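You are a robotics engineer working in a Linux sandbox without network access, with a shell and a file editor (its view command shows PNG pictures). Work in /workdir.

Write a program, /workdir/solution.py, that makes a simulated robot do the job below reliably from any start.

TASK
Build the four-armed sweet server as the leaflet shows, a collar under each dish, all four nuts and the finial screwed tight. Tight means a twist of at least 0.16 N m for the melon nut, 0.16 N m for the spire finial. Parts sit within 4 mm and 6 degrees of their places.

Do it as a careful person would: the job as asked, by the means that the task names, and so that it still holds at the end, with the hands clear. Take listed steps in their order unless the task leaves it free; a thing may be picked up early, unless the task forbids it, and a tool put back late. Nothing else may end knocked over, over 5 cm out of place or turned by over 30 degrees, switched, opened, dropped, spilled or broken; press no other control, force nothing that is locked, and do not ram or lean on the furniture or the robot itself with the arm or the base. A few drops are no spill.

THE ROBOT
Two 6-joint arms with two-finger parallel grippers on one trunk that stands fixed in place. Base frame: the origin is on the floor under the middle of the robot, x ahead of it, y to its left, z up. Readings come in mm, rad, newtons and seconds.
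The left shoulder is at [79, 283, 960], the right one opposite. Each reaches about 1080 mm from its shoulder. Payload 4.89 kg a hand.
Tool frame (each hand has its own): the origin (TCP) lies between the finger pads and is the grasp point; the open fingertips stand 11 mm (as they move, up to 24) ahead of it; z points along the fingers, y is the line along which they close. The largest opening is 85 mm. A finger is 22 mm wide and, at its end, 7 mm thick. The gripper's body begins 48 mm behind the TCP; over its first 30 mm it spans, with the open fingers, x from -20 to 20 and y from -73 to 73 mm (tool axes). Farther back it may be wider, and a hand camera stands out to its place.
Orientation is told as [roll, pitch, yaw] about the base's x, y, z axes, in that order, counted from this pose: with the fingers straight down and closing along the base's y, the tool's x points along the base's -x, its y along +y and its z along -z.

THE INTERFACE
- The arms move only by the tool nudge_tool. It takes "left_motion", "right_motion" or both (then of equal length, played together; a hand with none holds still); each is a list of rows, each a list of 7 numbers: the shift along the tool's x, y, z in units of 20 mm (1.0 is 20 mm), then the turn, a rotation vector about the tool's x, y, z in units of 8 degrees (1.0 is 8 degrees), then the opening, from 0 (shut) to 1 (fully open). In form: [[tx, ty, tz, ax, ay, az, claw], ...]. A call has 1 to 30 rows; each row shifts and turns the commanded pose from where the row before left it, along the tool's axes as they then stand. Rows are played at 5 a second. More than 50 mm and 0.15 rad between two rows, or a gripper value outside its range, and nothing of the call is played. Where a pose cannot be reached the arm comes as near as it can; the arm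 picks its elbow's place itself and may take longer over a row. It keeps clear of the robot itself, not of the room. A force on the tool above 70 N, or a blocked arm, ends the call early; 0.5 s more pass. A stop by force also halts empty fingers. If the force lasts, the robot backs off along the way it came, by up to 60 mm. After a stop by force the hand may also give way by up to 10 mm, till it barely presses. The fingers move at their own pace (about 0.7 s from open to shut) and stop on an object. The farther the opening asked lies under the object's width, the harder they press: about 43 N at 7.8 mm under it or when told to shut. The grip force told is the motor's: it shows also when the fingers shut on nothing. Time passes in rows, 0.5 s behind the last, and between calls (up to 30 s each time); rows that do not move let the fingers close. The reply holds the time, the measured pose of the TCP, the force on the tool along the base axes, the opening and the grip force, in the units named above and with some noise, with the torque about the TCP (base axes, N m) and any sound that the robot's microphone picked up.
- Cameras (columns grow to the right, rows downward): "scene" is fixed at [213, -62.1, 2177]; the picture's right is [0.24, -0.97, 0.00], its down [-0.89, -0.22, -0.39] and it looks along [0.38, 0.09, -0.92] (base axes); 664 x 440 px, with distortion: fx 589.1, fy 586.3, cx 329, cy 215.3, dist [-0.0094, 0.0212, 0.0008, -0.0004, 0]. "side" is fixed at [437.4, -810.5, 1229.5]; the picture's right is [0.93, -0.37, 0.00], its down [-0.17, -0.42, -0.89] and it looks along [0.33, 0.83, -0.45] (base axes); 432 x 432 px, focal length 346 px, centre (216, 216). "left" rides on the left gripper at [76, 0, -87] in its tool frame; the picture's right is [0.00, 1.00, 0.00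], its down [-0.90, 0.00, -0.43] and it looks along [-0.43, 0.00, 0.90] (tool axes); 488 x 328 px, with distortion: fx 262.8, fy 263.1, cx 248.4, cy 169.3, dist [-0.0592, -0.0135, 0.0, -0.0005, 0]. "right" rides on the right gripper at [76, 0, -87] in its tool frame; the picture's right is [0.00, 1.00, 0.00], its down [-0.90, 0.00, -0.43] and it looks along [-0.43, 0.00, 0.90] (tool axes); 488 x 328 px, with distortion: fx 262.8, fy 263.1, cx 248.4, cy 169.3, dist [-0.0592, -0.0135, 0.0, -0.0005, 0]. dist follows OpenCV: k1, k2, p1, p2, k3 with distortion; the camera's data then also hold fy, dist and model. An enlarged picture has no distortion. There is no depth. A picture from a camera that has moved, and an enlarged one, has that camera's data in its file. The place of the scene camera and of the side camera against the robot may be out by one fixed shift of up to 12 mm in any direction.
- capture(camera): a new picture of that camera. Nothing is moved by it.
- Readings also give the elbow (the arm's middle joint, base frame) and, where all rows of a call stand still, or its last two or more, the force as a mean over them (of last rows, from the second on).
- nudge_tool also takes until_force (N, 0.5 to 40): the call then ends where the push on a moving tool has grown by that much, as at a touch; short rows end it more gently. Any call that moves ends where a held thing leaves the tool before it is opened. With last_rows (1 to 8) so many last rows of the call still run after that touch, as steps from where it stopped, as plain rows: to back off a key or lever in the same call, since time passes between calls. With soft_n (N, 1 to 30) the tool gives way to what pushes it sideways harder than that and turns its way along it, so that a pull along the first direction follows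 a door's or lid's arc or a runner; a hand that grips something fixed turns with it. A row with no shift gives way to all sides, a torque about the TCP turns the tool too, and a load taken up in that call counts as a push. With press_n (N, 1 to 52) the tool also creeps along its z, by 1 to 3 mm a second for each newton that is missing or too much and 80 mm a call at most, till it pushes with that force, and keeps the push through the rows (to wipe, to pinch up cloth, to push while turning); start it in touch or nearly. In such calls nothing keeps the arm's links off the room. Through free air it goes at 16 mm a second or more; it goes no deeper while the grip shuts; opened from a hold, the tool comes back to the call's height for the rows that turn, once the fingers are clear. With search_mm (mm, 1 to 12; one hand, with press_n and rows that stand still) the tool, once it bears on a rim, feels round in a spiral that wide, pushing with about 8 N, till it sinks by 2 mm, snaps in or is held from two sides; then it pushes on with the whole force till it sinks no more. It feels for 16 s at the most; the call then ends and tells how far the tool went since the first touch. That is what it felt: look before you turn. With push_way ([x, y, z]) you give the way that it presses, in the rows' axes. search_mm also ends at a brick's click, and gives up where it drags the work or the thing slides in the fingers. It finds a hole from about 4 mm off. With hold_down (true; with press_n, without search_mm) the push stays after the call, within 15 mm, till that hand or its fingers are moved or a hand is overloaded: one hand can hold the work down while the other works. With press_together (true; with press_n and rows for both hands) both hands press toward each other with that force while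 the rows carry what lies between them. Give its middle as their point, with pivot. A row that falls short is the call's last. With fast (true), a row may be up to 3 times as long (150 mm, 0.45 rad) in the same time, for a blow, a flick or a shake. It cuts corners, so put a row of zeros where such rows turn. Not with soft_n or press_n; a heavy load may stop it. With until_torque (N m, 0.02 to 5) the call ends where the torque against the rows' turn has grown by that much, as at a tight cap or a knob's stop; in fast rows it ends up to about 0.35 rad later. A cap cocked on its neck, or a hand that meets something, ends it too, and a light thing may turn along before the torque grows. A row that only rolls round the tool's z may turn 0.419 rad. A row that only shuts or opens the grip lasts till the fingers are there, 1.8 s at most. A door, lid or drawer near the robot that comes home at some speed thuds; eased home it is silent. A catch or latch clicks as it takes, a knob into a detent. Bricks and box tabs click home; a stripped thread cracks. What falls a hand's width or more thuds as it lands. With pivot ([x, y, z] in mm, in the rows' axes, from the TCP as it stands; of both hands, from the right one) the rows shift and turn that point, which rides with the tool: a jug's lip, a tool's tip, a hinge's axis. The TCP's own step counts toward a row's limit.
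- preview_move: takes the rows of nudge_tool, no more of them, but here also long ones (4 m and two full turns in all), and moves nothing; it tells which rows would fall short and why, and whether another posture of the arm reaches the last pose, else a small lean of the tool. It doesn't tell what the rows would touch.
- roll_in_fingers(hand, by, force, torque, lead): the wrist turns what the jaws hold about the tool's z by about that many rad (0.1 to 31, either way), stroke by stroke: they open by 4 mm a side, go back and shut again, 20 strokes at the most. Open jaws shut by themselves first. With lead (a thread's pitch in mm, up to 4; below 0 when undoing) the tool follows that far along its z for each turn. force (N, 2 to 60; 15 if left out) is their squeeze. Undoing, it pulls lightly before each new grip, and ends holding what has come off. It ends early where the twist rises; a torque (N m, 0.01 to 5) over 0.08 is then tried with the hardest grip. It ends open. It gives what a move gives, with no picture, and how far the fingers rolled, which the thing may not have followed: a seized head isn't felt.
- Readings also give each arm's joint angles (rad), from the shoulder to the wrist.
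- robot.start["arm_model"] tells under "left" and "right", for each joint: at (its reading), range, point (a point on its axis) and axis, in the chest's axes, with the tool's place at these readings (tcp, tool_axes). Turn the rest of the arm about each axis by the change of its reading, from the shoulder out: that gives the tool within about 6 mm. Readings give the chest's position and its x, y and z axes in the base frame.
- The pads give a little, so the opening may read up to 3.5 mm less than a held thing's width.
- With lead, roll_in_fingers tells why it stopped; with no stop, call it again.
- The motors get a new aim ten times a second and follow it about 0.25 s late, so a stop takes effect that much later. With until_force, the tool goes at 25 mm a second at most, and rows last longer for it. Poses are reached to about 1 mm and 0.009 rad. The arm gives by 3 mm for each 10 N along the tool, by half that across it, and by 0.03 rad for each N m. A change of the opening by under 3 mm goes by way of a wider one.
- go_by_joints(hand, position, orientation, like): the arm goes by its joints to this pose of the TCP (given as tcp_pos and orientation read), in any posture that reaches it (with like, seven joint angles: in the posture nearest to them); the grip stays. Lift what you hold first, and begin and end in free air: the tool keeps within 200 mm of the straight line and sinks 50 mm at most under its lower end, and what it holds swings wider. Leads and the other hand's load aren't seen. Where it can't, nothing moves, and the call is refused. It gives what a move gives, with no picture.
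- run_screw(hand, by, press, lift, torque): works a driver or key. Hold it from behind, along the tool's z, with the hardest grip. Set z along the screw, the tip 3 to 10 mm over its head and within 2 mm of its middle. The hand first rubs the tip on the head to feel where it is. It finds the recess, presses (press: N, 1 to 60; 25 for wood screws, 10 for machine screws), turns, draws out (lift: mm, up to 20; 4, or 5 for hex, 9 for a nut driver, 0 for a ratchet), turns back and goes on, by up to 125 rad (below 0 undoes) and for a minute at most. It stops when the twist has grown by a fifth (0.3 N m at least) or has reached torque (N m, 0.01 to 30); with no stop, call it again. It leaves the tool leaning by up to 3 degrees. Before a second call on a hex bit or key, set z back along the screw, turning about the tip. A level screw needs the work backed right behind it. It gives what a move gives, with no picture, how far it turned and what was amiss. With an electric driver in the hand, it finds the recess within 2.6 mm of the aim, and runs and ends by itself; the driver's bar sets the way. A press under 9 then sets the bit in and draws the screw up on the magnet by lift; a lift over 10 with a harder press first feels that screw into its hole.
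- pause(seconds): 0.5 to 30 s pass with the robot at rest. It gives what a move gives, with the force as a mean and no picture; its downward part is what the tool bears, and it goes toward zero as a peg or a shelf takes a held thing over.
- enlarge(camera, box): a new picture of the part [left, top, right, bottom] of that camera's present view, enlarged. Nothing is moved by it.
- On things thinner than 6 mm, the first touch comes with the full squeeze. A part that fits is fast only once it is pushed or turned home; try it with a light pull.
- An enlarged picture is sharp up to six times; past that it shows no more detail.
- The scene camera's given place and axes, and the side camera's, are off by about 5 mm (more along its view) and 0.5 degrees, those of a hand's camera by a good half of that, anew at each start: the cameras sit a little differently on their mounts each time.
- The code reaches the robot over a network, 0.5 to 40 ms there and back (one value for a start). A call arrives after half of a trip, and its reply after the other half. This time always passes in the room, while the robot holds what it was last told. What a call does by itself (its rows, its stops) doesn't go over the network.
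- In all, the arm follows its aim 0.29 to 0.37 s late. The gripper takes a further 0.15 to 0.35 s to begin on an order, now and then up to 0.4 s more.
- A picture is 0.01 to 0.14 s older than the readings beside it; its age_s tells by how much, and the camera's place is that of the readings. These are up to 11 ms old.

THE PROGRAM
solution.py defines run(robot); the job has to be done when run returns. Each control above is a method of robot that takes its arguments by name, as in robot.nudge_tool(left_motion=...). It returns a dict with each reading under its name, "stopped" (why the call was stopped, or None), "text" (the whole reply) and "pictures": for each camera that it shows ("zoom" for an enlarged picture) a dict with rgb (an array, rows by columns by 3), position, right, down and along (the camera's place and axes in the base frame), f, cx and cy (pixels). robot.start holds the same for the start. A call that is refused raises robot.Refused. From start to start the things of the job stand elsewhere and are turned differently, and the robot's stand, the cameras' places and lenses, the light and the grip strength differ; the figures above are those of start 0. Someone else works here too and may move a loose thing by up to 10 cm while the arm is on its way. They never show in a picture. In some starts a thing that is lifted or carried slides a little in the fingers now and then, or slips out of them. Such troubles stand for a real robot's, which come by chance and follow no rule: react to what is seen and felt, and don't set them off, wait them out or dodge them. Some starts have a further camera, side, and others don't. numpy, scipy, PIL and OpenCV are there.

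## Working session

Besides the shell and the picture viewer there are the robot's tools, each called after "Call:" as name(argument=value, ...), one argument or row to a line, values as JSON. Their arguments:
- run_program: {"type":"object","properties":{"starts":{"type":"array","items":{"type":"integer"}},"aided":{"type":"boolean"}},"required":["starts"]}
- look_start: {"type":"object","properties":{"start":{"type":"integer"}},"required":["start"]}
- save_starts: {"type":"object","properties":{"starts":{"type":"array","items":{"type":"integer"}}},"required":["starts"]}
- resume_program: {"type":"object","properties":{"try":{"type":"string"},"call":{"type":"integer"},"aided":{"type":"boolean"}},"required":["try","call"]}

Start 0 reads:
t: 0.0
left_tcp_pos: [579.2, 358.5, 1005.4]
left_orientation: [0.0, 0.0, 0.0]
left_ft_force: [-0.1, -0.2, 0.3]
left_wrist_torque: [0.03, 0.0, -0.01]
left_finger_gap: 85.2
left_gripper_force: 0.0
left_joint angles: [-0.141, 0.089, 0.0, 1.836, 1.925, 1.571, -0.141]
left_elbow: [98.4, 418.2, 1381.6]
right_tcp_pos: [539.2, -152.6, 1104.3]
right_orientation: [0.002, 0.0, -0.002]
right_ft_force: [-0.3, -0.4, 0.4]
right_wrist_torque: [0.01, 0.01, 0.0]
right_finger_gap: 85.2
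right_gripper_force: 0.0
right_joint angles: [0.262, 0.098, 0.0, 1.566, 1.665, 1.569, 0.264]
right_elbow: [95.6, -405.3, 1384.6]
chest position: [-0.2, 0.1, 960.0]
chest axes: [[1.0, -0.0004, 0.0], [0.0004, 1.0, 0.0], [0.0, 0.0, 1.0]]
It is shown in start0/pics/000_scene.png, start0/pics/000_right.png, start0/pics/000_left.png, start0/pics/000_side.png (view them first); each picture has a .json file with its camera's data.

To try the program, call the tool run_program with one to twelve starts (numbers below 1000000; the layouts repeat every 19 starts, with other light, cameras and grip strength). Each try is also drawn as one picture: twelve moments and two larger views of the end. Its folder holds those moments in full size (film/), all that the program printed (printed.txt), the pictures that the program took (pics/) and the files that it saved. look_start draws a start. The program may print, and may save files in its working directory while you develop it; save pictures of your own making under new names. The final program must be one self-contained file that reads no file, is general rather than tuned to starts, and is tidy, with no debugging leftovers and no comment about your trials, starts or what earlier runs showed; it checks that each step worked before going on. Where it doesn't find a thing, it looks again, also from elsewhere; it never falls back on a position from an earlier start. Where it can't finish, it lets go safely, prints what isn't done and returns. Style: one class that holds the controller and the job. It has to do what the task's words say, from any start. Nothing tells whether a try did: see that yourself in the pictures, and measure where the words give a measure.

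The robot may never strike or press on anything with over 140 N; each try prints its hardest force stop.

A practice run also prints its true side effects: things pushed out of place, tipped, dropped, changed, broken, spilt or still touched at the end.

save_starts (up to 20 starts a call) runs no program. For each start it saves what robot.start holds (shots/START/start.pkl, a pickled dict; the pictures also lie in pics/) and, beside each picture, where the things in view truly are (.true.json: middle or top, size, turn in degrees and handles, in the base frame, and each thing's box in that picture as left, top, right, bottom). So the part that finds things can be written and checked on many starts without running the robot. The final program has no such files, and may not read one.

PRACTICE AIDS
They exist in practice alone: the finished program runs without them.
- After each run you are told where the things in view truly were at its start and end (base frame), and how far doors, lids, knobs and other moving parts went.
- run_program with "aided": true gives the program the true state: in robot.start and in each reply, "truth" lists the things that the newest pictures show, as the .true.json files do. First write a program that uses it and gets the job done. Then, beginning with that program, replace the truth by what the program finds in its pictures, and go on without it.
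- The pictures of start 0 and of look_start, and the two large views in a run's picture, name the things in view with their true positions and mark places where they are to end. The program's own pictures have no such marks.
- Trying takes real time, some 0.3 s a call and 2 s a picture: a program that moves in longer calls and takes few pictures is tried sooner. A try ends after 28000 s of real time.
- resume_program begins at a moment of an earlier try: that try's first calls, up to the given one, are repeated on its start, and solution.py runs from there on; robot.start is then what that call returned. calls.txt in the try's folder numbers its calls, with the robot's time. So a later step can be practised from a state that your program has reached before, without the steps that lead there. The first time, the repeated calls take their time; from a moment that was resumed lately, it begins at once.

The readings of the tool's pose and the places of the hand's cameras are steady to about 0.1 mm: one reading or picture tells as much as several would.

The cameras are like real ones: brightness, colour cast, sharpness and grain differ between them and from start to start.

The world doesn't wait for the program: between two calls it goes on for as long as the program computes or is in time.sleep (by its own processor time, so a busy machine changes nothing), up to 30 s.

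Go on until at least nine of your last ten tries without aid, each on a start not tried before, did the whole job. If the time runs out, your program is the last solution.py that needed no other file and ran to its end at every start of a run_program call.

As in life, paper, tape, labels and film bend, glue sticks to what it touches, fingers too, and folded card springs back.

```bash
cd /workdir; ls -laR . | head -50; cat start0/pics/*.json; nproc; free -g; python3 -V
```

```text
.:
total 16
drwxr-xr-x  4 agent agent 4096 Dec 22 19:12 .
drwxr-xr-x 22 root  root  4096 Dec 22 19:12 ..
drwxr-xr-x  2 agent agent 4096 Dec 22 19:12 pics
drwxr-xr-x  3 agent agent 4096 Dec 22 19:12 start0

./pics:
total 8
drwxr-xr-x 2 agent agent 4096 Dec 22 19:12 .
drwxr-xr-x 4 agent agent 4096 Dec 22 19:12 ..

./start0:
total 12
drwxr-xr-x 3 agent agent 4096 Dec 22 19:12 .
drwxr-xr-x 4 agent agent 4096 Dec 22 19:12 ..
drwxr-xr-x 2 agent agent 4096 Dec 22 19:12 pics

./start0/pics:
total 1092
drwxr-xr-x 2 agent agent   4096 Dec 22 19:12 .
drwxr-xr-x 3 agent agent   4096 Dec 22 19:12 ..
-rw-r--r-- 1 agent agent    272 Jan  1  1970 000_left.json
-rw-r--r-- 1 agent agent 211125 Jan  1  1970 000_left.png
-rw-r--r-- 1 agent agent    270 Jan  1  1970 000_right.json
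-rw-r--r-- 1 agent agent 215992 Jan  1  1970 000_right.png
-rw-r--r-- 1 agent agent    275 Jan  1  1970 000_scene.json
-rw-r--r-- 1 agent agent 391270 Jan  1  1970 000_scene.png
-rw-r--r-- 1 agent agent    197 Jan  1  1970 000_side.json
-rw-r--r-- 1 agent agent 270017 Jan  1  1970 000_side.png
{"position": [503.4, 357.0, 1092.1], "right": [0.0005, 1.0, -0.0006], "down": [0.9031, -0.0001, 0.4294], "along": [0.4294, -0.0008, -0.9031], "f": 262.8, "cx": 248.4, "cy": 169.3, "fy": 263.1, "dist": [-0.0592, -0.0135, 0.0, -0.0005, 0], "model": "radial", "age_s": 0.068}{"position": [462.4, -152.7, 1190.9], "right": [0.0006, 1.0, 0.0008], "down": [0.9025, -0.001, 0.4305], "along": [0.4305, 0.0005, -0.9025], "f": 262.8, "cx": 248.4, "cy": 169.3, "fy": 263.1, "dist": [-0.0592, -0.0135, 0.0, -0.0005, 0], "model": "radial", "age_s": 0.068}{"position": [213.0, -62.1, 2177.0], "right": [0.2377, -0.9713, 0.0], "down": [-0.8942, -0.2188, -0.3906], "along": [0.3794, 0.0928, -0.9206], "f": 589.1, "cx": 329.0, "cy": 215.3, "fy": 586.3, "dist": [-0.0094, 0.0212, 0.0008, -0.0004, 0], "model": "radial", "age_s": 0.095}{"position": [437.4, -810.5, 1229.5], "right": [0.9281, -0.3723, 0.0], "down": [-0.1677, -0.4182, -0.8927], "along": [0.3323, 0.8286, -0.4506], "f": 346.1, "cx": 216.0, "cy": 216.0, "age_s": 0.065}2
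               total        used        free      shared  buff/cache   available
Mem:               3           0           3           0           0           3
Swap:              0           0           0
Python 3.13.15
```

View /workdir/start0/pics/000_scene.png

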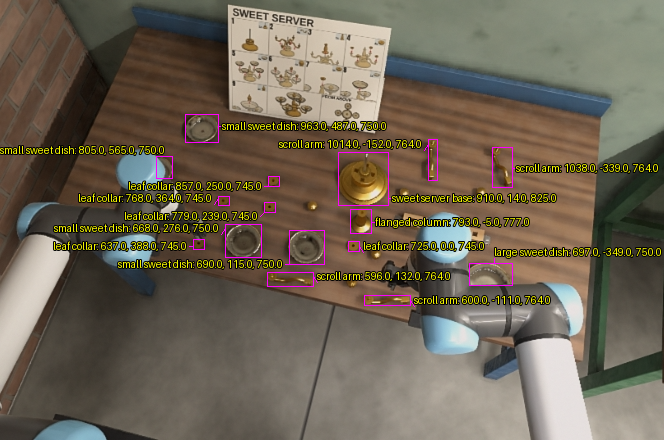

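View /workdir/start0/pics/000_right.png

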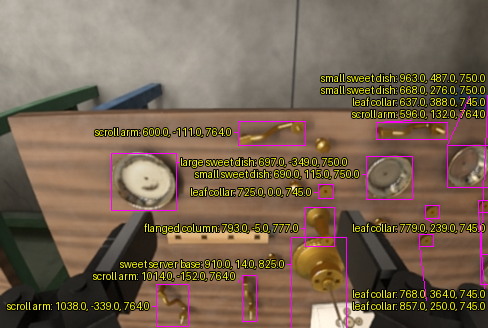

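View /workdir/start0/pics/000_left.png

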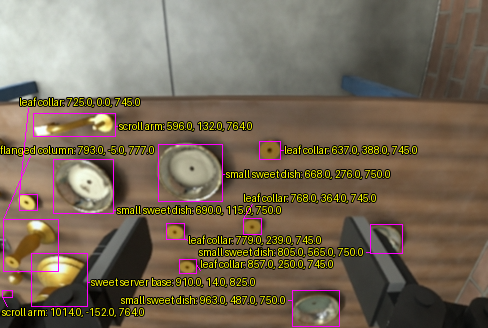

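View /workdir/start0/pics/000_side.png

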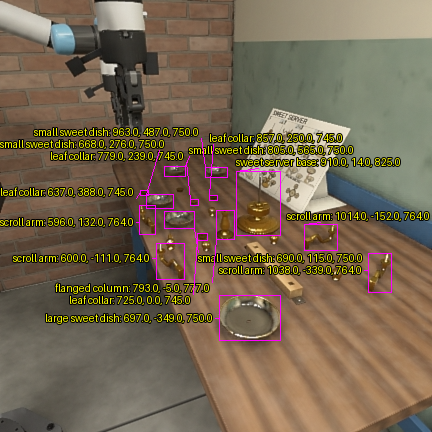

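Call:
save_starts(
  starts=[0,1,2,3,4,5,6,7,8,9,10,11,12,13,14,15,16,17,18],
)

```text
shots/0: start.pkl, pics/000_scene.true.json, pics/000_right.true.json, pics/000_left.true.json, pics/000_side.true.json
shots/1: start.pkl, pics/000_scene.true.json, pics/000_right.true.json, pics/000_left.true.json, pics/000_side.true.json
shots/2: start.pkl, pics/000_scene.true.json, pics/000_right.true.json, pics/000_left.true.json, pics/000_side.true.json
shots/3: start.pkl, pics/000_scene.true.json, pics/000_right.true.json, pics/000_left.true.json, pics/000_side.true.json
shots/4: start.pkl, pics/000_scene.true.json, pics/000_right.true.json, pics/000_left.true.json, pics/000_side.true.json
shots/5: start.pkl, pics/000_scene.true.json, pics/000_right.true.json, pics/000_left.true.json, pics/000_side.true.json
shots/6: start.pkl, pics/000_scene.true.json, pics/000_right.true.json, pics/000_left.true.json, pics/000_side.true.json
shots/7: start.pkl, pics/000_scene.true.json, pics/000_right.true.json, pics/000_left.true.json, pics/000_side.true.json
shots/8: start.pkl, pics/000_scene.true.json, pics/000_right.true.json, pics/000_left.true.json, pics/000_side.true.json
shots/9: start.pkl, pics/000_scene.true.json, pics/000_right.true.json, pics/000_left.true.json, pics/000_side.true.json
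shots/10: start.pkl, pics/000_scene.true.json, pics/000_right.true.json, pics/000_left.true.json, pics/000_side.true.json
shots/11: start.pkl, pics/000_scene.true.json, pics/000_right.true.json, pics/000_left.true.json, pics/000_side.true.json
shots/12: start.pkl, pics/000_scene.true.json, pics/000_right.true.json, pics/000_left.true.json, pics/000_side.true.json
shots/13: start.pkl, pics/000_scene.true.json, pics/000_right.true.json, pics/000_left.true.json, pics/000_side.true.json
shots/14: start.pkl, pics/000_scene.true.json, pics/000_right.true.json, pics/000_left.true.json, pics/000_side.true.json
shots/15: start.pkl, pics/000_scene.true.json, pics/000_right.true.json, pics/000_left.true.json, pics/000_side.true.json
shots/16: start.pkl, pics/000_scene.true.json, pics/000_right.true.json, pics/000_left.true.json, pics/000_side.true.json
shots/17: start.pkl, pics/000_scene.true.json, pics/000_right.true.json, pics/000_left.true.json, pics/000_side.true.json
shots/18: start.pkl, pics/000_scene.true.json, pics/000_right.true.json, pics/000_left.true.json, pics/000_side.true.json
```

```bash
cd /workdir; cat > solution.py <<'EOF'
import numpy as np, pickle
from PIL import Image
def run(robot):
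    s=robot.start
    print({k:v for k,v in s.items() if k not in('pictures',)})
    r=robot.enlarge(camera="scene",box=[220,0,400,135])
    print(r.keys(), r['text'])
    for b in ([225,10,310,75],[305,15,395,80],[225,65,310,130],[305,70,395,135]):
        r=robot.enlarge(camera="scene",box=b)
    r=robot.enlarge(camera="scene",box=[320,140,440,260])
    r=robot.enlarge(camera="side",box=[200,160,340,300])
    r=robot.enlarge(camera="side",box=[130,190,240,300])
    print({k:v for k,v in r['pictures']['zoom'].items() if k!='rgb'}, r['pictures']['zoom']['rgb'].shape)
EOF
```

```text
(no output)
```

Call:
run_program(
  starts=[0],
  aided=true,
)

```text
start 0: the program ran to its end; ended at 0 s after 8 calls; force stops 0; side effects: none; picture: runs/002_start0/film.png
truly, at the start (base frame, mm): sweet server base middle [910.0, 14.0, 825.0], turned -93.0 degrees; scroll arm middle [1014.0, -152.0, 764.0], turned 8.0 degrees; leaf collar middle [779.0, 239.0, 745.0], turned 106.0 degrees; small sweet dish middle [690.0, 115.0, 750.0], turned 83.0 degrees; scroll arm middle [596.0, 132.0, 764.0], turned 96.0 degrees; leaf collar middle [637.0, 388.0, 745.0], turned -149.0 degrees; small sweet dish middle [805.0, 565.0, 750.0], turned -139.0 degrees; scroll arm middle [1038.0, -339.0, 764.0], turned 29.0 degrees; leaf collar middle [768.0, 364.0, 745.0], turned 22.0 degrees; small sweet dish middle [668.0, 276.0, 750.0], turned -32.0 degrees; scroll arm middle [600.0, -111.0, 764.0], turned 104.0 degrees; leaf collar middle [857.0, 250.0, 745.0], turned -41.0 degrees; small sweet dish middle [963.0, 487.0, 750.0], turned -86.0 degrees; flanged column middle [793.0, -5.0, 777.0], turned 94.0 degrees; leaf collar middle [725.0, 0.0, 745.0], turned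 -163.0 degrees; large sweet dish middle [697.0, -349.0, 750.0], turned 3.0 degrees
truly, at the end (base frame, mm): sweet server base middle [910.0, 14.0, 825.0], turned -93.0 degrees; scroll arm middle [1014.0, -152.0, 764.0], turned 8.0 degrees; leaf collar middle [779.0, 239.0, 745.0], turned 106.0 degrees; small sweet dish middle [690.0, 115.0, 750.0], turned 83.0 degrees; scroll arm middle [596.0, 132.0, 764.0], turned 96.0 degrees; leaf collar middle [637.0, 388.0, 745.0], turned -149.0 degrees; small sweet dish middle [805.0, 565.0, 750.0], turned -139.0 degrees; scroll arm middle [1038.0, -339.0, 764.0], turned 29.0 degrees; leaf collar middle [768.0, 364.0, 745.0], turned 22.0 degrees; small sweet dish middle [668.0, 276.0, 750.0], turned -32.0 degrees; scroll arm middle [600.0, -111.0, 764.0], turned 104.0 degrees; leaf collar middle [857.0, 250.0, 745.0], turned -41.0 degrees; small sweet dish middle [963.0, 487.0, 750.0], turned -86.0 degrees; flanged column middle [793.0, -5.0, 777.0], turned 94.0 degrees; leaf collar middle [725.0, 0.0, 745.0], turned -163.0 degrees; large sweet dish middle [697.0, -349.0, 750.0], turned 3.0 degrees
 29.0, 10.0], 'yaw': -41.0, 'tilt': 0, 'foot_top_z': [740.0, 750.0]}, {'name': 'small sweet dish', 'centre': [963.0, 487.0, 750.0], 'size': [90.0, 90.0, 20.0], 'yaw': -86.0, 'tilt': 0, 'foot_top_z': [740.0, 760.0]}, {'name': 'flanged column', 'centre': [793.0, -5.0, 777.0], 'size': [52.0, 52.0, 75.0], 'yaw': 94.0, 'tilt': 0, 'foot_top_z': [740.0, 815.0]}, {'name': 'leaf collar', 'centre': [725.0, 0.0, 745.0], 'size': [29.0, 29.0, 10.0], 'yaw': -163.0, 'tilt': 0, 'foot_top_z': [740.0, 750.0]}, {'name': 'large sweet dish', 'centre': [697.0, -349.0, 750.0], 'size': [120.0, 120.0, 20.0], 'yaw': 3.0, 'tilt': 0, 'foot_top_z': [740.0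, 760.0]}], 'arm_model': {'left': {'at': [-0.14172, 0.08866, 0.0, 1.83609, 1.92475, 1.5708, -0.14207], 'range': [[-2.96706, 2.96706], [-1.65806, 1.95477], [0.0, 0.0], [0.03491, 2.86234], [-1.15192, 4.76475], [-2.96706, 2.96706], [-3.05433, 3.05433]], 'point': [[60.0, 420.0, 0.0], [79.5, 283.4, 0.0], [79.5, 283.4, 0.0], [98.3, 418.4, 423.3], [462.3, 470.3, 287.4], [480.2, 344.6, 287.4], [579.2, 358.7, 187.4]], 'axis': [[0.0, 0.0, -1.0], [-0.1413, 0.99, 0.0], [0.0, 0.0, 0.0], [-0.1413, 0.99, 0.0], [0.1413, -0.99, 0.0], [0.99, 0.1413, 0.0], [0.0, 0.0, 1.0]], 'slides': [False, False, False, False, False, False, False], 'tcp': [579.2, 358.7, 45.4], 'tool_axes': [[-1.0, 0.0004, 0.0], [0.0004, 1.0, 0.0], [0.0, 0.0, -1.0]]}, 'right': {'at': [0.2618, 0.09791, 0.0, 1.56643, 1.66539, 1.56975, 0.26267], 'range': [[-2.96706, 2.96706], [-1.65806, 1.95477], [0.0, 0.0], [0.03491, 2.86234], [-1.15192, 4.76475], [-2.96706, 2.96706], [-3.05433, 3.05433]], 'point': [[60.0, -420.0, 0.0], [24.3, -286.7, 0.0], [24.3, -286.7, 0.0], [98.3, -402.5, 423.0], [475.3, -301.4, 386.4], [442.4, -178.8, 386.4], [539.1, -152.8, 286.5]], 'axis': [[0.0, 0.0, 1.0], [-0.2589, 0.9659, 0.0], [0.0, 0.0, 0.0], [-0.2589, 0.9659, 0.0], [0.2589, -0.9659, 0.0], [-0.9659, -0.2589, -0.0011], [0.0008, 0.0012, -1.0]], 'slides': [False, False, False, False, False, False, False], 'tcp': [539.2, -152.6, 144.4], 'tool_axes': [[-1.0, 0.0008, -0.0008], [0.0008, 1.0, 0.0012], [0.0008, 0.0012, -1.0]]}}}
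dict_keys(['stopped', 'text', '3.24 times; it has an f, cx and cy of its own', 'truth', 'pictures']) 3.24 times; it has an f, cx and cy of its own
{'position': array([ 437.4, -810.5, 1229.5]), 'right': array([ 0.9281, -0.3723,  0.    ]), 'down': array([-0.1677, -0.4182, -0.8927]), 'along': array([ 0.3323,  0.8286, -0.4506]), 'f': 1359.4, 'cx': 337.7, 'cy': 102.1, 'age_s': 0.066} (432, 432, 3)
```

```bash
cd /workdir; ls -R runs/002_start0 shots/0; cat runs/002_start0/calls.txt; cat shots/0/pics/000_scene.true.json; head -c 1500 runs/002_start0/printed.txt
```

```text
runs/002_start0:
calls.txt
film
film.png
pics
printed.txt
solution.py

runs/002_start0/film:
00_0s.png
01_0s.png
02_0s.png
03_0s.png
04_0s.png
05_0s.png
06_0s.png
07_0s.png
08_0s.png
09_0s.png
10_0s.png
11_0s.png

runs/002_start0/pics:
000_left.json
000_left.png
000_right.json
000_right.png
000_scene.json
000_scene.png
000_side.json
000_side.png
001_zoom.json
001_zoom.png
002_zoom.json
002_zoom.png
003_zoom.json
003_zoom.png
004_zoom.json
004_zoom.png
005_zoom.json
005_zoom.png
006_zoom.json
006_zoom.png
007_zoom.json
007_zoom.png
008_zoom.json
008_zoom.png

shots/0:
pics
start.pkl

shots/0/pics:
000_left.json
000_left.png
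000_left.true.json
000_right.json
000_right.png
000_right.true.json
000_scene.json
000_scene.png
000_scene.true.json
000_side.json
000_side.png
000_side.true.json
1 0.0 s enlarge
2 0.1 s enlarge
3 0.1 s enlarge
4 0.1 s enlarge
5 0.1 s enlarge
6 0.2 s enlarge
7 0.2 s enlarge
8 0.2 s enlarge
{"time_s": 0.0, "things": [{"name": "sweet server base", "centre": [910.0, 14.0, 825.0], "size": [134.0, 134.0, 171.0], "yaw": -93.0, "tilt": 0, "foot_top_z": [740.0, 911.0], "box": [338, 152, 388, 205]}, {"name": "scroll arm", "centre": [1014.0, -152.0, 764.0], "size": [111.0, 23.0, 53.0], "yaw": 8.0, "tilt": 1, "foot_top_z": [737.0, 791.0], "box": [428, 139, 437, 180]}, {"name": "leaf collar", "centre": [779.0, 239.0, 745.0], "size": [29.0, 29.0, 10.0], "yaw": 106.0, "tilt": 0, "foot_top_z": [740.0, 750.0], "box": [264, 202, 275, 212]}, {"name": "small sweet dish", "centre": [690.0, 115.0, 750.0], "size": [90.0, 90.0, 20.0], "yaw": 83.0, "tilt": 0, "foot_top_z": [740.0, 760.0], "box": [289, 230, 324, 264]}, {"name": "scroll arm", "centre": [596.0, 132.0, 764.0], "size": [111.0, 23.0, 53.0], "yaw": 96.0, "tilt": 1, "foot_top_z": [737.0, 791.0], "box": [267, 272, 313, 286]}, {"name": "leaf collar", "centre": [637.0, 388.0, 745.0], "size": [29.0, 29.0, 10.0], "yaw": -149.0, "tilt": 0, "foot_top_z": [740.0, 750.0], "box": [193, 239, 204, 249]}, {"name": "small sweet dish", "centre": [805.0, 565.0, 750.0], "size": [90.0, 90.0, 20.0], "yaw": -139.0, "tilt": 0, "foot_top_z": [740.0, 760.0], "box": [156, 156, 172, 178]}, {"name": "scroll arm", "centre": [1038.0, -339.0, 764.0], "size": [111.0, 23.0, 53.0], "yaw": 29.0, "tilt": 1, "foot_top_z": [737.0, 791.0], "box": [492, 147, 512, 187]}, {"name": "leaf collar", "centre": [768.0, 364.0, 745.0], "size": [29.0, 29.0, 10.0], "yaw": 22.0, "tilt":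 0, "foot_top_z": [740.0, 750.0], "box": [218, 196, 229, 205]}, {"name": "small sweet dish", "centre": [668.0, 276.0, 750.0], "size": [90.0, 90.0, 20.0], "yaw": -32.0, "tilt": 0, "foot_top_z": [740.0, 760.0], "box": [225, 224, 261, 257]}, {"name": "scroll arm", "centre": [600.0, -111.0, 764.0], "size": [111.0, 23.0, 53.0], "yaw": 104.0, "tilt": 1, "foot_top_z": [737.0, 791.0], "box": [364, 295, 410, 305]}, {"name": "leaf collar", "centre": [857.0, 250.0, 745.0], "size": [29.0, 29.0, 10.0], "yaw": -41.0, "tilt": 0, "foot_top_z": [740.0, 750.0], "box": [268, 176, 279, 186]}, {"name": "small sweet dish", "centre": [963.0, 487.0, 750.0], "size": [90.0, 90.0, 20.0], "yaw": -86.0, "tilt": 0, "foot_top_z": [740.0, 760.0], "box": [185, 114, 218, 142]}, {"name": "flanged column", "centre": [793.0, -5.0, 777.0], "size": [52.0, 52.0, 75.0], "yaw": 94.0, "tilt": 0, "foot_top_z": [740.0, 815.0], "box": [350, 209, 371, 233]}, {"name": "leaf collar", "centre": [725.0, 0.0, 745.0], "size": [29.0, 29.0, 10.0], "yaw": -163.0, "tilt": 0, "foot_top_z": [740.0, 750.0], "box": [348, 241, 359, 251]}, {"name": "large sweet dish", "centre": [697.0, -349.0, 750.0], "size": [120.0, 120.0, 20.0], "yaw": 3.0, "tilt": 0, "foot_top_z": [740.0, 760.0], "box": [469, 263, 512, 285]}]}{'stopped': None, 'text': 't: 0.0\nleft_tcp_pos: [579.2, 358.5, 1005.4]\nleft_orientation: [0.0, 0.0, 0.0]\nleft_ft_force: [-0.1, -0.2, 0.3]\nleft_wrist_torque: [0.03, 0.0, -0.01]\nleft_finger_gap: 85.2\nleft_gripper_force: 0.0\nleft_joint angles: [-0.141, 0.089, 0.0, 1.836, 1.925, 1.571, -0.141]\nleft_elbow: [98.4, 418.2, 1381.6]\nright_tcp_pos: [539.2, -152.6, 1104.3]\nright_orientation: [0.002, 0.0, -0.002]\nright_ft_force: [-0.3, -0.4, 0.4]\nright_wrist_torque: [0.01, 0.01, 0.0]\nright_finger_gap: 85.2\nright_gripper_force: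 0.0\nright_joint angles: [0.262, 0.098, 0.0, 1.566, 1.665, 1.569, 0.264]\nright_elbow: [95.6, -405.3, 1384.6]\nchest position: [-0.2, 0.1, 960.0]\nchest axes: [[1.0, -0.0004, 0.0], [0.0004, 1.0, 0.0], [0.0, 0.0, 1.0]]', 't': 0.0, 'left_tcp_pos': [579.2, 358.5, 1005.4], 'left_orientation': [0.0, 0.0, 0.0], 'left_ft_force': [-0.1, -0.2, 0.3], 'left_wrist_torque': [0.03, 0.0, -0.01], 'left_finger_gap': 85.2, 'left_gripper_force': 0.0, 'left_joint angles': [-0.141, 0.089, 0.0, 1.836, 1.925, 1.571, -0.141], 'left_elbow': [98.4, 418.2, 1381.6], 'right_tcp_pos': [539.2, -152.6, 1104.3], 'right_orientation': [0.002, 0.0, -0.002], 'right_ft_force': [-0.3, -0.4, 0.4], 'right_wrist_torque': [0.01, 0.01, 0.0], 'right_finger_gap': 85.2, 'right_gripper_force': 0.0, 'right_joint angles': [0.262, 0.098, 0.0, 1.566, 1.665, 1.569, 0.264], 'right_elbow': [95.6, -405.3, 1384.6], 'chest position': [-0.2, 0.1, 960.0], 'chest axes': [[1.0, -0.0004, 0.0], [0.0004, 1.0, 0.0], 
```

View /workdir/runs/002_start0/pics/001_zoom.png

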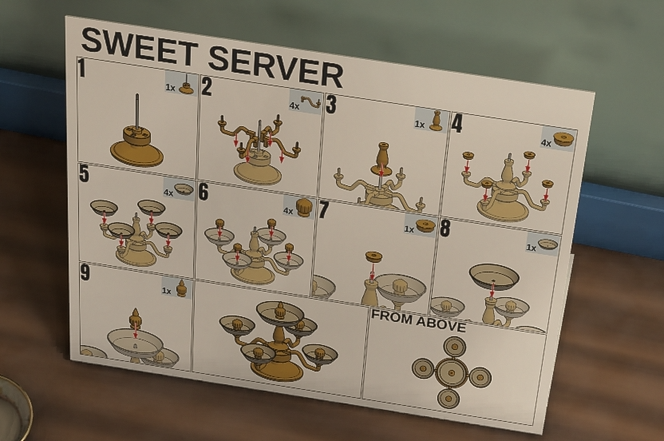

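View /workdir/runs/002_start0/pics/006_zoom.png

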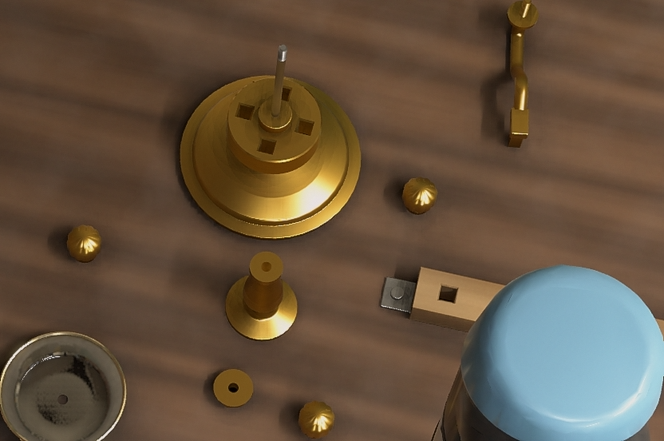

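View /workdir/runs/002_start0/pics/007_zoom.png

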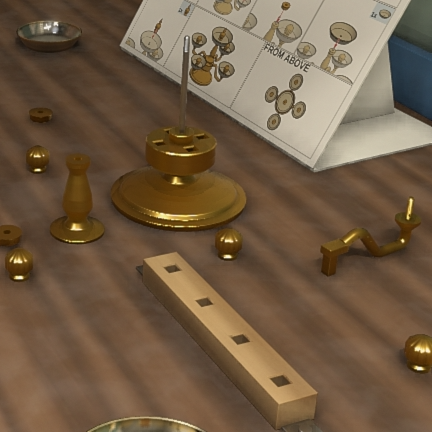

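View /workdir/runs/002_start0/film.png

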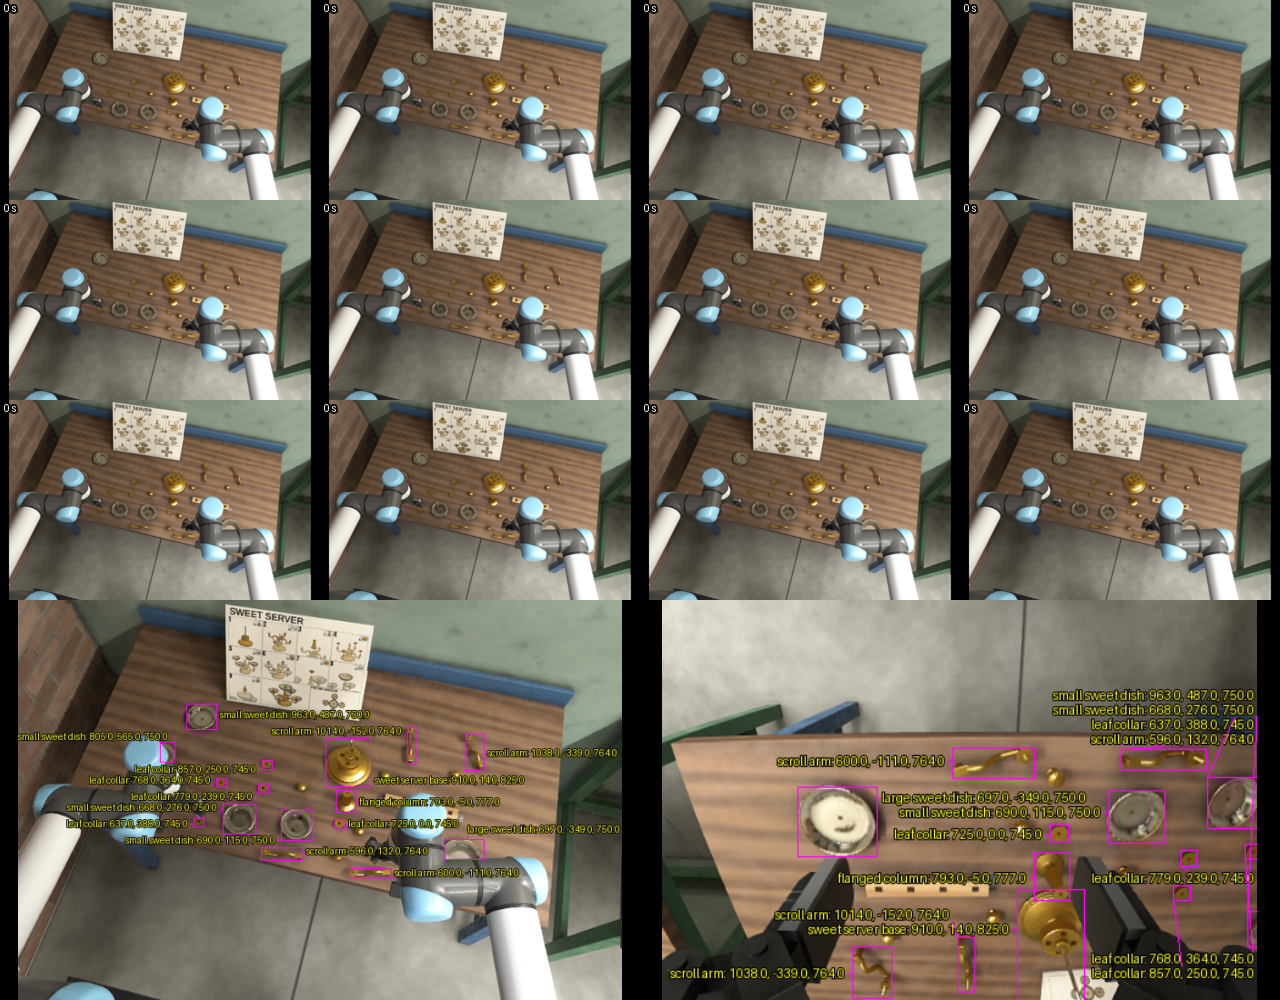

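```bash
cd /workdir; python3 -c "
from PIL import Image
import glob
ims=[Image.open(f'runs/002_start0/pics/00{i}_zoom.png') for i in (2,3,4,5)]
print([i.size for i in ims])
W=sum(i.size[0] for i in ims[:2]);H=ims[0].size[1]*2
o=Image.new('RGB',(1400,900))
for k,i in enumerate(ims): o.paste(i,((k%2)*700,(k//2)*450))
o.save('pics/leaf.png')
o=Image.new('RGB',(664*3,440*3))
for k in range(9): o.paste(Image.open(f'shots/{k+1}/pics/000_scene.png').resize((664,440)),((k%3)*664,(k//3)*440))
o.save('pics/starts_a.png')
for k in range(9): o.paste(Image.open(f'shots/{k+10}/pics/000_scene.png').resize((664,440)),((k%3)*664,(k//3)*440))
o.save('pics/starts_b.png')
"
python3 - <<'EOF'
import json,glob,pickle
for s in range(19):
    d=pickle.load(open(f'/workdir/shots/{s}/start.pkl','rb'))
    th={}
    for f in glob.glob(f'/workdir/shots/{s}/pics/*.true.json'):
        for t in json.load(open(f))['things']:
            th[(t['name'],tuple(t['centre']))]=t
    print(s,list(d['pictures']),d['left_tcp_pos'],d['right_tcp_pos'],d['chest position'],len(th), d['pictures']['scene']['position'], d['pictures']['scene']['rgb'].shape,d['pictures']['left']['rgb'].shape,d['pictures']['left']['f'])
    seen=set()
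    for (n,c),t in sorted(th.items()):
        if n not in seen: print('    ',n,c,t['size'],t['yaw'],t['tilt'],t['foot_top_z'])
        seen.add(n)
EOF
```

```text
[(664, 441), (664, 441), (664, 441), (664, 441)]
0 ['scene', 'right', 'left', 'side'] [579.2, 358.5, 1005.4] [539.2, -152.6, 1104.3] [-0.2, 0.1, 960.0] 16 [ 213.   -62.1 2177. ] (440, 664, 3) (328, 488, 3) 262.8
     flanged column (793.0, -5.0, 777.0) [52.0, 52.0, 75.0] 94.0 0 [740.0, 815.0]
     large sweet dish (697.0, -349.0, 750.0) [120.0, 120.0, 20.0] 3.0 0 [740.0, 760.0]
     leaf collar (637.0, 388.0, 745.0) [29.0, 29.0, 10.0] -149.0 0 [740.0, 750.0]
     scroll arm (596.0, 132.0, 764.0) [111.0, 23.0, 53.0] 96.0 1 [737.0, 791.0]
     small sweet dish (668.0, 276.0, 750.0) [90.0, 90.0, 20.0] -32.0 0 [740.0, 760.0]
     sweet server base (910.0, 14.0, 825.0) [134.0, 134.0, 171.0] -93.0 0 [740.0, 911.0]
1 ['scene', 'right', 'left', 'side'] [577.1, 148.1, 1063.8] [636.7, -360.8, 1037.4] [0.0, 0.2, 959.9] 16 [ 619.4 -247.5 1953.5] (440, 664, 3) (328, 488, 3) 262.8
     flanged column (662.0, -110.0, 777.0) [52.0, 52.0, 75.0] 107.0 0 [740.0, 815.0]
     large sweet dish (712.0, -669.0, 750.0) [120.0, 120.0, 20.0] -115.0 0 [740.0, 760.0]
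     leaf collar (741.0, 166.0, 745.0) [29.0, 29.0, 10.0] -52.0 0 [740.0, 750.0]
     scroll arm (726.0, -420.0, 764.0) [111.0, 23.0, 53.0] -178.0 1 [737.0, 791.0]
     small sweet dish (644.0, 257.0, 750.0) [90.0, 90.0, 20.0] 95.0 0 [740.0, 760.0]
     sweet server base (799.0, -149.0, 825.0) [134.0, 134.0, 171.0] -97.0 0 [740.0, 911.0]
2 ['scene', 'right', 'left', 'side'] [579.0, 248.9, 1014.4] [614.3, -300.5, 998.3] [-0.0, 0.1, 959.9] 16 [ 352.5  -33.  1844.8] (440, 664, 3) (328, 488, 3) 262.8
     flanged column (761.0, -128.0, 777.0) [52.0, 52.0, 75.0] -64.0 0 [740.0, 815.0]
     large sweet dish (723.0, -385.0, 750.0) [120.0, 120.0, 20.0] -22.0 0 [740.0, 760.0]
     leaf collar (732.0, 141.0, 745.0) [29.0, 29.0, 10.0] 1.0 0 [740.0, 750.0]
     scroll arm (610.0, -385.0, 764.0) [111.0, 23.0, 53.0] -89.0 1 [737.0, 791.0]
     small sweet dish (620.0, 127.0, 750.0) [90.0, 90.0, 20.0] -101.0 0 [740.0, 760.0]
     sweet server base (918.0, -42.0, 825.0) [134.0, 134.0, 171.0] -6.0 0 [740.0, 911.0]
3 ['scene', 'right', 'left', 'side'] [513.4, 225.2, 1061.1] [603.0, -247.2, 1063.4] [-0.0, 0.1, 960.1] 16 [ 522.9  350.5 2188.8] (440, 664, 3) (328, 488, 3) 262.8
     flanged column (796.0, -242.0, 777.0) [52.0, 52.0, 75.0] 102.0 0 [740.0, 815.0]
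     large sweet dish (722.0, -411.0, 750.0) [120.0, 120.0, 20.0] -80.0 0 [740.0, 760.0]
     leaf collar (666.0, 298.0, 745.0) [29.0, 29.0, 10.0] 104.0 0 [740.0, 750.0]
     scroll arm (758.0, -136.0, 764.0) [111.0, 23.0, 53.0] 1.0 1 [737.0, 791.0]
     small sweet dish (698.0, 218.0, 750.0) [90.0, 90.0, 20.0] 179.0 0 [740.0, 760.0]
     sweet server base (740.0, 21.0, 825.0) [134.0, 134.0, 171.0] -161.0 0 [740.0, 911.0]
4 ['scene', 'right', 'left', 'side'] [621.5, 229.3, 1047.3] [642.0, -255.5, 1003.6] [0.0, 0.0, 960.0] 16 [ 535.   296.9 1873.4] (440, 664, 3) (328, 488, 3) 262.8
     flanged column (961.0, -86.0, 777.0) [52.0, 52.0, 75.0] -1.0 0 [740.0, 815.0]
     large sweet dish (702.0, -393.0, 750.0) [120.0, 120.0, 20.0] -88.0 0 [740.0, 760.0]
     leaf collar (617.0, -7.0, 745.0) [29.0, 29.0, 10.0] -77.0 0 [740.0, 750.0]
     scroll arm (665.0, -170.0, 764.0) [111.0, 23.0, 53.0] 100.0 1 [737.0, 791.0]
     small sweet dish (679.0, 243.0, 750.0) [90.0, 90.0, 20.0] 139.0 0 [740.0, 760.0]
     sweet server base (756.0, 11.0, 825.0) [134.0, 134.0, 171.0] -74.0 0 [740.0, 911.0]
5 ['scene', 'right', 'left', 'side'] [527.2, 190.9, 1098.1] [598.6, -350.0, 1090.0] [-0.1, 0.1, 960.1] 16 [ 505.7  129.6 1907. ] (440, 664, 3) (328, 488, 3) 262.8
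     flanged column (645.0, -138.0, 777.0) [52.0, 52.0, 75.0] -106.0 0 [740.0, 815.0]
     large sweet dish (647.0, -569.0, 750.0) [120.0, 120.0, 20.0] 93.0 0 [740.0, 760.0]
     leaf collar (634.0, 117.0, 745.0) [29.0, 29.0, 10.0] 158.0 0 [740.0, 750.0]
     scroll arm (793.0, -267.0, 764.0) [111.0, 23.0, 53.0] 16.0 1 [737.0, 791.0]
     small sweet dish (695.0, 400.0, 750.0) [90.0, 90.0, 20.0] -64.0 0 [740.0, 760.0]
     sweet server base (783.0, -127.0, 825.0) [134.0, 134.0, 171.0] -95.0 0 [740.0, 911.0]
6 ['scene', 'right', 'left', 'side'] [577.3, 358.5, 1054.5] [621.6, -183.2, 1087.3] [0.0, -0.1, 960.1] 16 [ 485.9  266.9 1918.4] (440, 664, 3) (328, 488, 3) 262.8
     flanged column (678.0, -223.0, 777.0) [52.0, 52.0, 75.0] -93.0 0 [740.0, 815.0]
     large sweet dish (728.0, -351.0, 750.0) [120.0, 120.0, 20.0] 60.0 0 [740.0, 760.0]
     leaf collar (676.0, 226.0, 745.0) [29.0, 29.0, 10.0] -171.0 0 [740.0, 750.0]
     scroll arm (928.0, -414.0, 749.0) [111.0, 23.0, 53.0] -76.0 84 [732.0, 766.0]
     small sweet dish (693.0, 132.0, 750.0) [90.0, 90.0, 20.0] 4.0 0 [740.0, 760.0]
     sweet server base (867.0, 60.0, 825.0) [134.0, 134.0, 171.0] 63.0 0 [740.0, 911.0]
7 ['scene', 'right', 'left', 'side'] [550.5, 106.1, 1038.7] [669.0, -351.8, 1013.6] [0.0, -0.0, 960.1] 16 [ 898.2 -182.4 1952.2] (440, 664, 3) (328, 488, 3) 262.8
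     flanged column (636.0, -236.0, 777.0) [52.0, 52.0, 75.0] 164.0 0 [740.0, 815.0]
     large sweet dish (693.0, -484.0, 750.0) [120.0, 120.0, 20.0] 179.0 0 [740.0, 760.0]
     leaf collar (646.0, 88.0, 745.0) [29.0, 29.0, 10.0] -21.0 0 [740.0, 750.0]
     scroll arm (751.0, -182.0, 764.0) [111.0, 23.0, 53.0] 74.0 1 [737.0, 791.0]
     small sweet dish (689.0, -19.0, 750.0) [90.0, 90.0, 20.0] 94.0 0 [740.0, 760.0]
     sweet server base (857.0, -33.0, 825.0) [134.0, 134.0, 171.0] 4.0 0 [740.0, 911.0]
8 ['scene', 'right', 'left', 'side'] [583.3, 163.5, 1049.9] [497.3, -258.7, 1067.4] [-0.1, 0.2, 960.0] 16 [ 610.4 -155.5 1979.6] (440, 664, 3) (328, 488, 3) 262.8
     flanged column (705.0, -158.0, 777.0) [52.0, 52.0, 75.0] 6.0 0 [740.0, 815.0]
     large sweet dish (804.0, -580.0, 750.0) [120.0, 120.0, 20.0] -3.0 0 [740.0, 760.0]
     leaf collar (784.0, -192.0, 745.0) [29.0, 29.0, 10.0] -100.0 0 [740.0, 750.0]
     scroll arm (719.0, -403.0, 764.0) [111.0, 23.0, 53.0] -21.0 1 [737.0, 791.0]
     small sweet dish (713.0, 74.0, 750.0) [90.0, 90.0, 20.0] -90.0 0 [740.0, 760.0]
     sweet server base (868.0, -29.0, 825.0) [134.0, 134.0, 171.0] -93.0 0 [740.0, 911.0]
9 ['scene', 'right', 'left', 'side'] [524.5, 197.0, 1064.8] [687.1, -409.0, 1071.0] [0.1, 0.1, 960.2] 16 [ 944.   -60.7 1939.5] (440, 664, 3) (328, 488, 3) 262.8
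     flanged column (944.0, -218.0, 777.0) [52.0, 52.0, 75.0] 70.0 0 [740.0, 815.0]
     large sweet dish (693.0, -560.0, 750.0) [120.0, 120.0, 20.0] 140.0 0 [740.0, 760.0]
     leaf collar (669.0, 260.0, 745.0) [29.0, 29.0, 10.0] 99.0 0 [740.0, 750.0]
     scroll arm (874.0, -388.0, 766.0) [111.0, 23.0, 53.0] 0.0 1 [738.0, 793.0]
     small sweet dish (662.0, 102.0, 750.0) [90.0, 90.0, 20.0] -91.0 0 [740.0, 760.0]
     sweet server base (804.0, -65.0, 825.0) [134.0, 134.0, 171.0] 59.0 0 [740.0, 911.0]
10 ['scene', 'right', 'left', 'side'] [546.5, 125.1, 1024.4] [547.7, -453.5, 1085.2] [-0.0, 0.0, 960.1] 16 [ 424.8   -3.4 1921.3] (440, 664, 3) (328, 488, 3) 262.8
     flanged column (684.0, -327.0, 777.0) [52.0, 52.0, 75.0] -22.0 0 [740.0, 815.0]
     large sweet dish (707.0, -719.0, 750.0) [120.0, 120.0, 20.0] 138.0 0 [740.0, 760.0]
     leaf collar (685.0, -221.0, 745.0) [29.0, 29.0, 10.0] -96.0 0 [740.0, 750.0]
     scroll arm (655.0, -529.0, 764.0) [111.0, 23.0, 53.0] -138.0 1 [737.0, 791.0]
     small sweet dish (645.0, -40.0, 750.0) [90.0, 90.0, 20.0] -50.0 0 [740.0, 760.0]
     sweet server base (929.0, -201.0, 825.0) [134.0, 134.0, 171.0] 143.0 0 [740.0, 911.0]
11 ['scene', 'right', 'left', 'side'] [538.6, 155.5, 1053.7] [669.6, -432.5, 997.7] [0.1, 0.1, 960.1] 16 [ 715.3  -56.1 1944.6] (440, 664, 3) (328, 488, 3) 262.8
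     flanged column (662.0, -312.0, 777.0) [52.0, 52.0, 75.0] 0.0 0 [740.0, 815.0]
     large sweet dish (668.0, -554.0, 750.0) [120.0, 120.0, 20.0] 98.0 0 [740.0, 760.0]
     leaf collar (606.0, -222.0, 745.0) [29.0, 29.0, 10.0] 17.0 0 [740.0, 750.0]
     scroll arm (838.0, -593.0, 764.0) [111.0, 23.0, 53.0] 28.0 1 [737.0, 791.0]
     small sweet dish (675.0, -77.0, 750.0) [90.0, 90.0, 20.0] -143.0 0 [740.0, 760.0]
     sweet server base (844.0, -118.0, 825.0) [134.0, 134.0, 171.0] -104.0 0 [740.0, 911.0]
12 ['scene', 'right', 'left', 'side'] [522.9, 201.9, 1002.8] [667.3, -400.1, 999.1] [-0.0, -0.2, 960.0] 16 [ 747.8  -99.8 1925.1] (440, 664, 3) (328, 488, 3) 262.8
     flanged column (673.0, 96.0, 777.0) [52.0, 52.0, 75.0] 6.0 0 [740.0, 815.0]
     large sweet dish (729.0, -469.0, 750.0) [120.0, 120.0, 20.0] 1.0 0 [740.0, 760.0]
     leaf collar (621.0, 3.0, 745.0) [29.0, 29.0, 10.0] 119.0 0 [740.0, 750.0]
     scroll arm (678.0, -218.0, 764.0) [111.0, 23.0, 53.0] 2.0 1 [737.0, 791.0]
     small sweet dish (755.0, 380.0, 750.0) [90.0, 90.0, 20.0] 176.0 0 [740.0, 760.0]
     sweet server base (801.0, 5.0, 825.0) [134.0, 134.0, 171.0] -84.0 0 [740.0, 911.0]
13 ['scene', 'right', 'left', 'side'] [632.9, 260.7, 1041.4] [667.6, -424.4, 1082.8] [-0.2, -0.1, 960.1] 16 [ 582.9 -114.6 1946.6] (440, 664, 3) (328, 488, 3) 262.8
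     flanged column (812.0, -225.0, 777.0) [52.0, 52.0, 75.0] -111.0 0 [740.0, 815.0]
     large sweet dish (688.0, -595.0, 750.0) [120.0, 120.0, 20.0] -33.0 0 [740.0, 760.0]
     leaf collar (630.0, 347.0, 745.0) [29.0, 29.0, 10.0] -49.0 0 [740.0, 750.0]
     scroll arm (698.0, -284.0, 764.0) [111.0, 23.0, 53.0] 90.0 1 [737.0, 791.0]
     small sweet dish (658.0, 216.0, 750.0) [90.0, 90.0, 20.0] 179.0 0 [740.0, 760.0]
     sweet server base (800.0, -100.0, 825.0) [134.0, 134.0, 171.0] -90.0 0 [740.0, 911.0]
14 ['scene', 'right', 'left', 'side'] [552.7, 92.8, 1080.7] [526.7, -289.9, 1015.3] [0.2, 0.1, 960.0] 16 [ 545.8  -16.4 1918.4] (440, 664, 3) (328, 488, 3) 262.8
     flanged column (777.0, -133.0, 777.0) [52.0, 52.0, 75.0] 95.0 0 [740.0, 815.0]
     large sweet dish (687.0, -668.0, 750.0) [120.0, 120.0, 20.0] 145.0 0 [740.0, 760.0]
     leaf collar (619.0, 197.0, 745.0) [29.0, 29.0, 10.0] 131.0 0 [740.0, 750.0]
     scroll arm (692.0, -285.0, 764.0) [111.0, 23.0, 53.0] -167.0 1 [737.0, 791.0]
     small sweet dish (616.0, -79.0, 750.0) [90.0, 90.0, 20.0] -16.0 0 [740.0, 760.0]
     sweet server base (914.0, -230.0, 825.0) [134.0, 134.0, 171.0] -160.0 0 [740.0, 911.0]
15 ['scene', 'right', 'left', 'side'] [625.5, 163.3, 1013.1] [586.5, -412.7, 1070.6] [0.1, 0.0, 959.9] 16 [ 423.4 -395.7 2237. ] (440, 664, 3) (328, 488, 3) 262.8
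     flanged column (675.0, -489.0, 777.0) [52.0, 52.0, 75.0] -136.0 0 [740.0, 815.0]
     large sweet dish (710.0, -700.0, 750.0) [120.0, 120.0, 20.0] 177.0 0 [740.0, 760.0]
     leaf collar (596.0, 33.0, 745.0) [29.0, 29.0, 10.0] -174.0 0 [740.0, 750.0]
     scroll arm (880.0, -517.0, 749.0) [111.0, 23.0, 53.0] 98.0 84 [732.0, 766.0]
     small sweet dish (672.0, -129.0, 750.0) [90.0, 90.0, 20.0] -13.0 0 [740.0, 760.0]
     sweet server base (912.0, -131.0, 825.0) [134.0, 134.0, 171.0] -86.0 0 [740.0, 911.0]
16 ['scene', 'right', 'left', 'side'] [613.4, 345.5, 1044.6] [548.7, -115.2, 1009.8] [-0.2, -0.0, 960.1] 16 [ 501.3 -176.2 1926.3] (440, 664, 3) (328, 488, 3) 262.8
     flanged column (710.0, -32.0, 777.0) [52.0, 52.0, 75.0] -129.0 0 [740.0, 815.0]
     large sweet dish (694.0, -213.0, 750.0) [120.0, 120.0, 20.0] -110.0 0 [740.0, 760.0]
     leaf collar (676.0, 153.0, 745.0) [29.0, 29.0, 10.0] -99.0 0 [740.0, 750.0]
     scroll arm (658.0, -101.0, 764.0) [111.0, 23.0, 53.0] -6.0 1 [737.0, 791.0]
     small sweet dish (657.0, 258.0, 750.0) [90.0, 90.0, 20.0] -35.0 0 [740.0, 760.0]
     sweet server base (800.0, 100.0, 825.0) [134.0, 134.0, 171.0] -90.0 0 [740.0, 911.0]
17 ['scene', 'right', 'left', 'side'] [595.2, 311.8, 1027.7] [625.1, -295.3, 1044.4] [0.1, 0.2, 959.9] 16 [ 508.9  359.9 1864. ] (440, 664, 3) (328, 488, 3) 262.8
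     flanged column (622.0, 193.0, 777.0) [52.0, 52.0, 75.0] -10.0 0 [740.0, 815.0]
     large sweet dish (728.0, -389.0, 750.0) [120.0, 120.0, 20.0] 23.0 0 [740.0, 760.0]
     leaf collar (630.0, 588.0, 745.0) [29.0, 29.0, 10.0] 87.0 0 [740.0, 750.0]
     scroll arm (584.0, -134.0, 764.0) [111.0, 23.0, 53.0] 90.0 1 [737.0, 791.0]
     small sweet dish (639.0, 305.0, 750.0) [90.0, 90.0, 20.0] 132.0 0 [740.0, 760.0]
     sweet server base (802.0, 100.0, 825.0) [134.0, 134.0, 171.0] 0.0 0 [740.0, 911.0]
18 ['scene', 'right', 'left', 'side'] [552.6, 93.6, 1010.2] [512.4, -416.2, 1012.8] [0.1, -0.0, 959.9] 16 [1047.3 -199.4 1935.8] (440, 664, 3) (328, 488, 3) 262.8
     flanged column (620.0, -269.0, 777.0) [52.0, 52.0, 75.0] -13.0 0 [740.0, 815.0]
     large sweet dish (701.0, -713.0, 750.0) [120.0, 120.0, 20.0] -74.0 0 [740.0, 760.0]
     leaf collar (645.0, 41.0, 745.0) [29.0, 29.0, 10.0] -88.0 0 [740.0, 750.0]
     scroll arm (804.0, -330.0, 749.0) [111.0, 23.0, 53.0] 70.0 84 [732.0, 766.0]
     small sweet dish (658.0, -141.0, 750.0) [90.0, 90.0, 20.0] 16.0 0 [740.0, 760.0]
     sweet server base (818.0, -168.0, 825.0) [134.0, 134.0, 171.0] -87.0 0 [740.0, 911.0]
```

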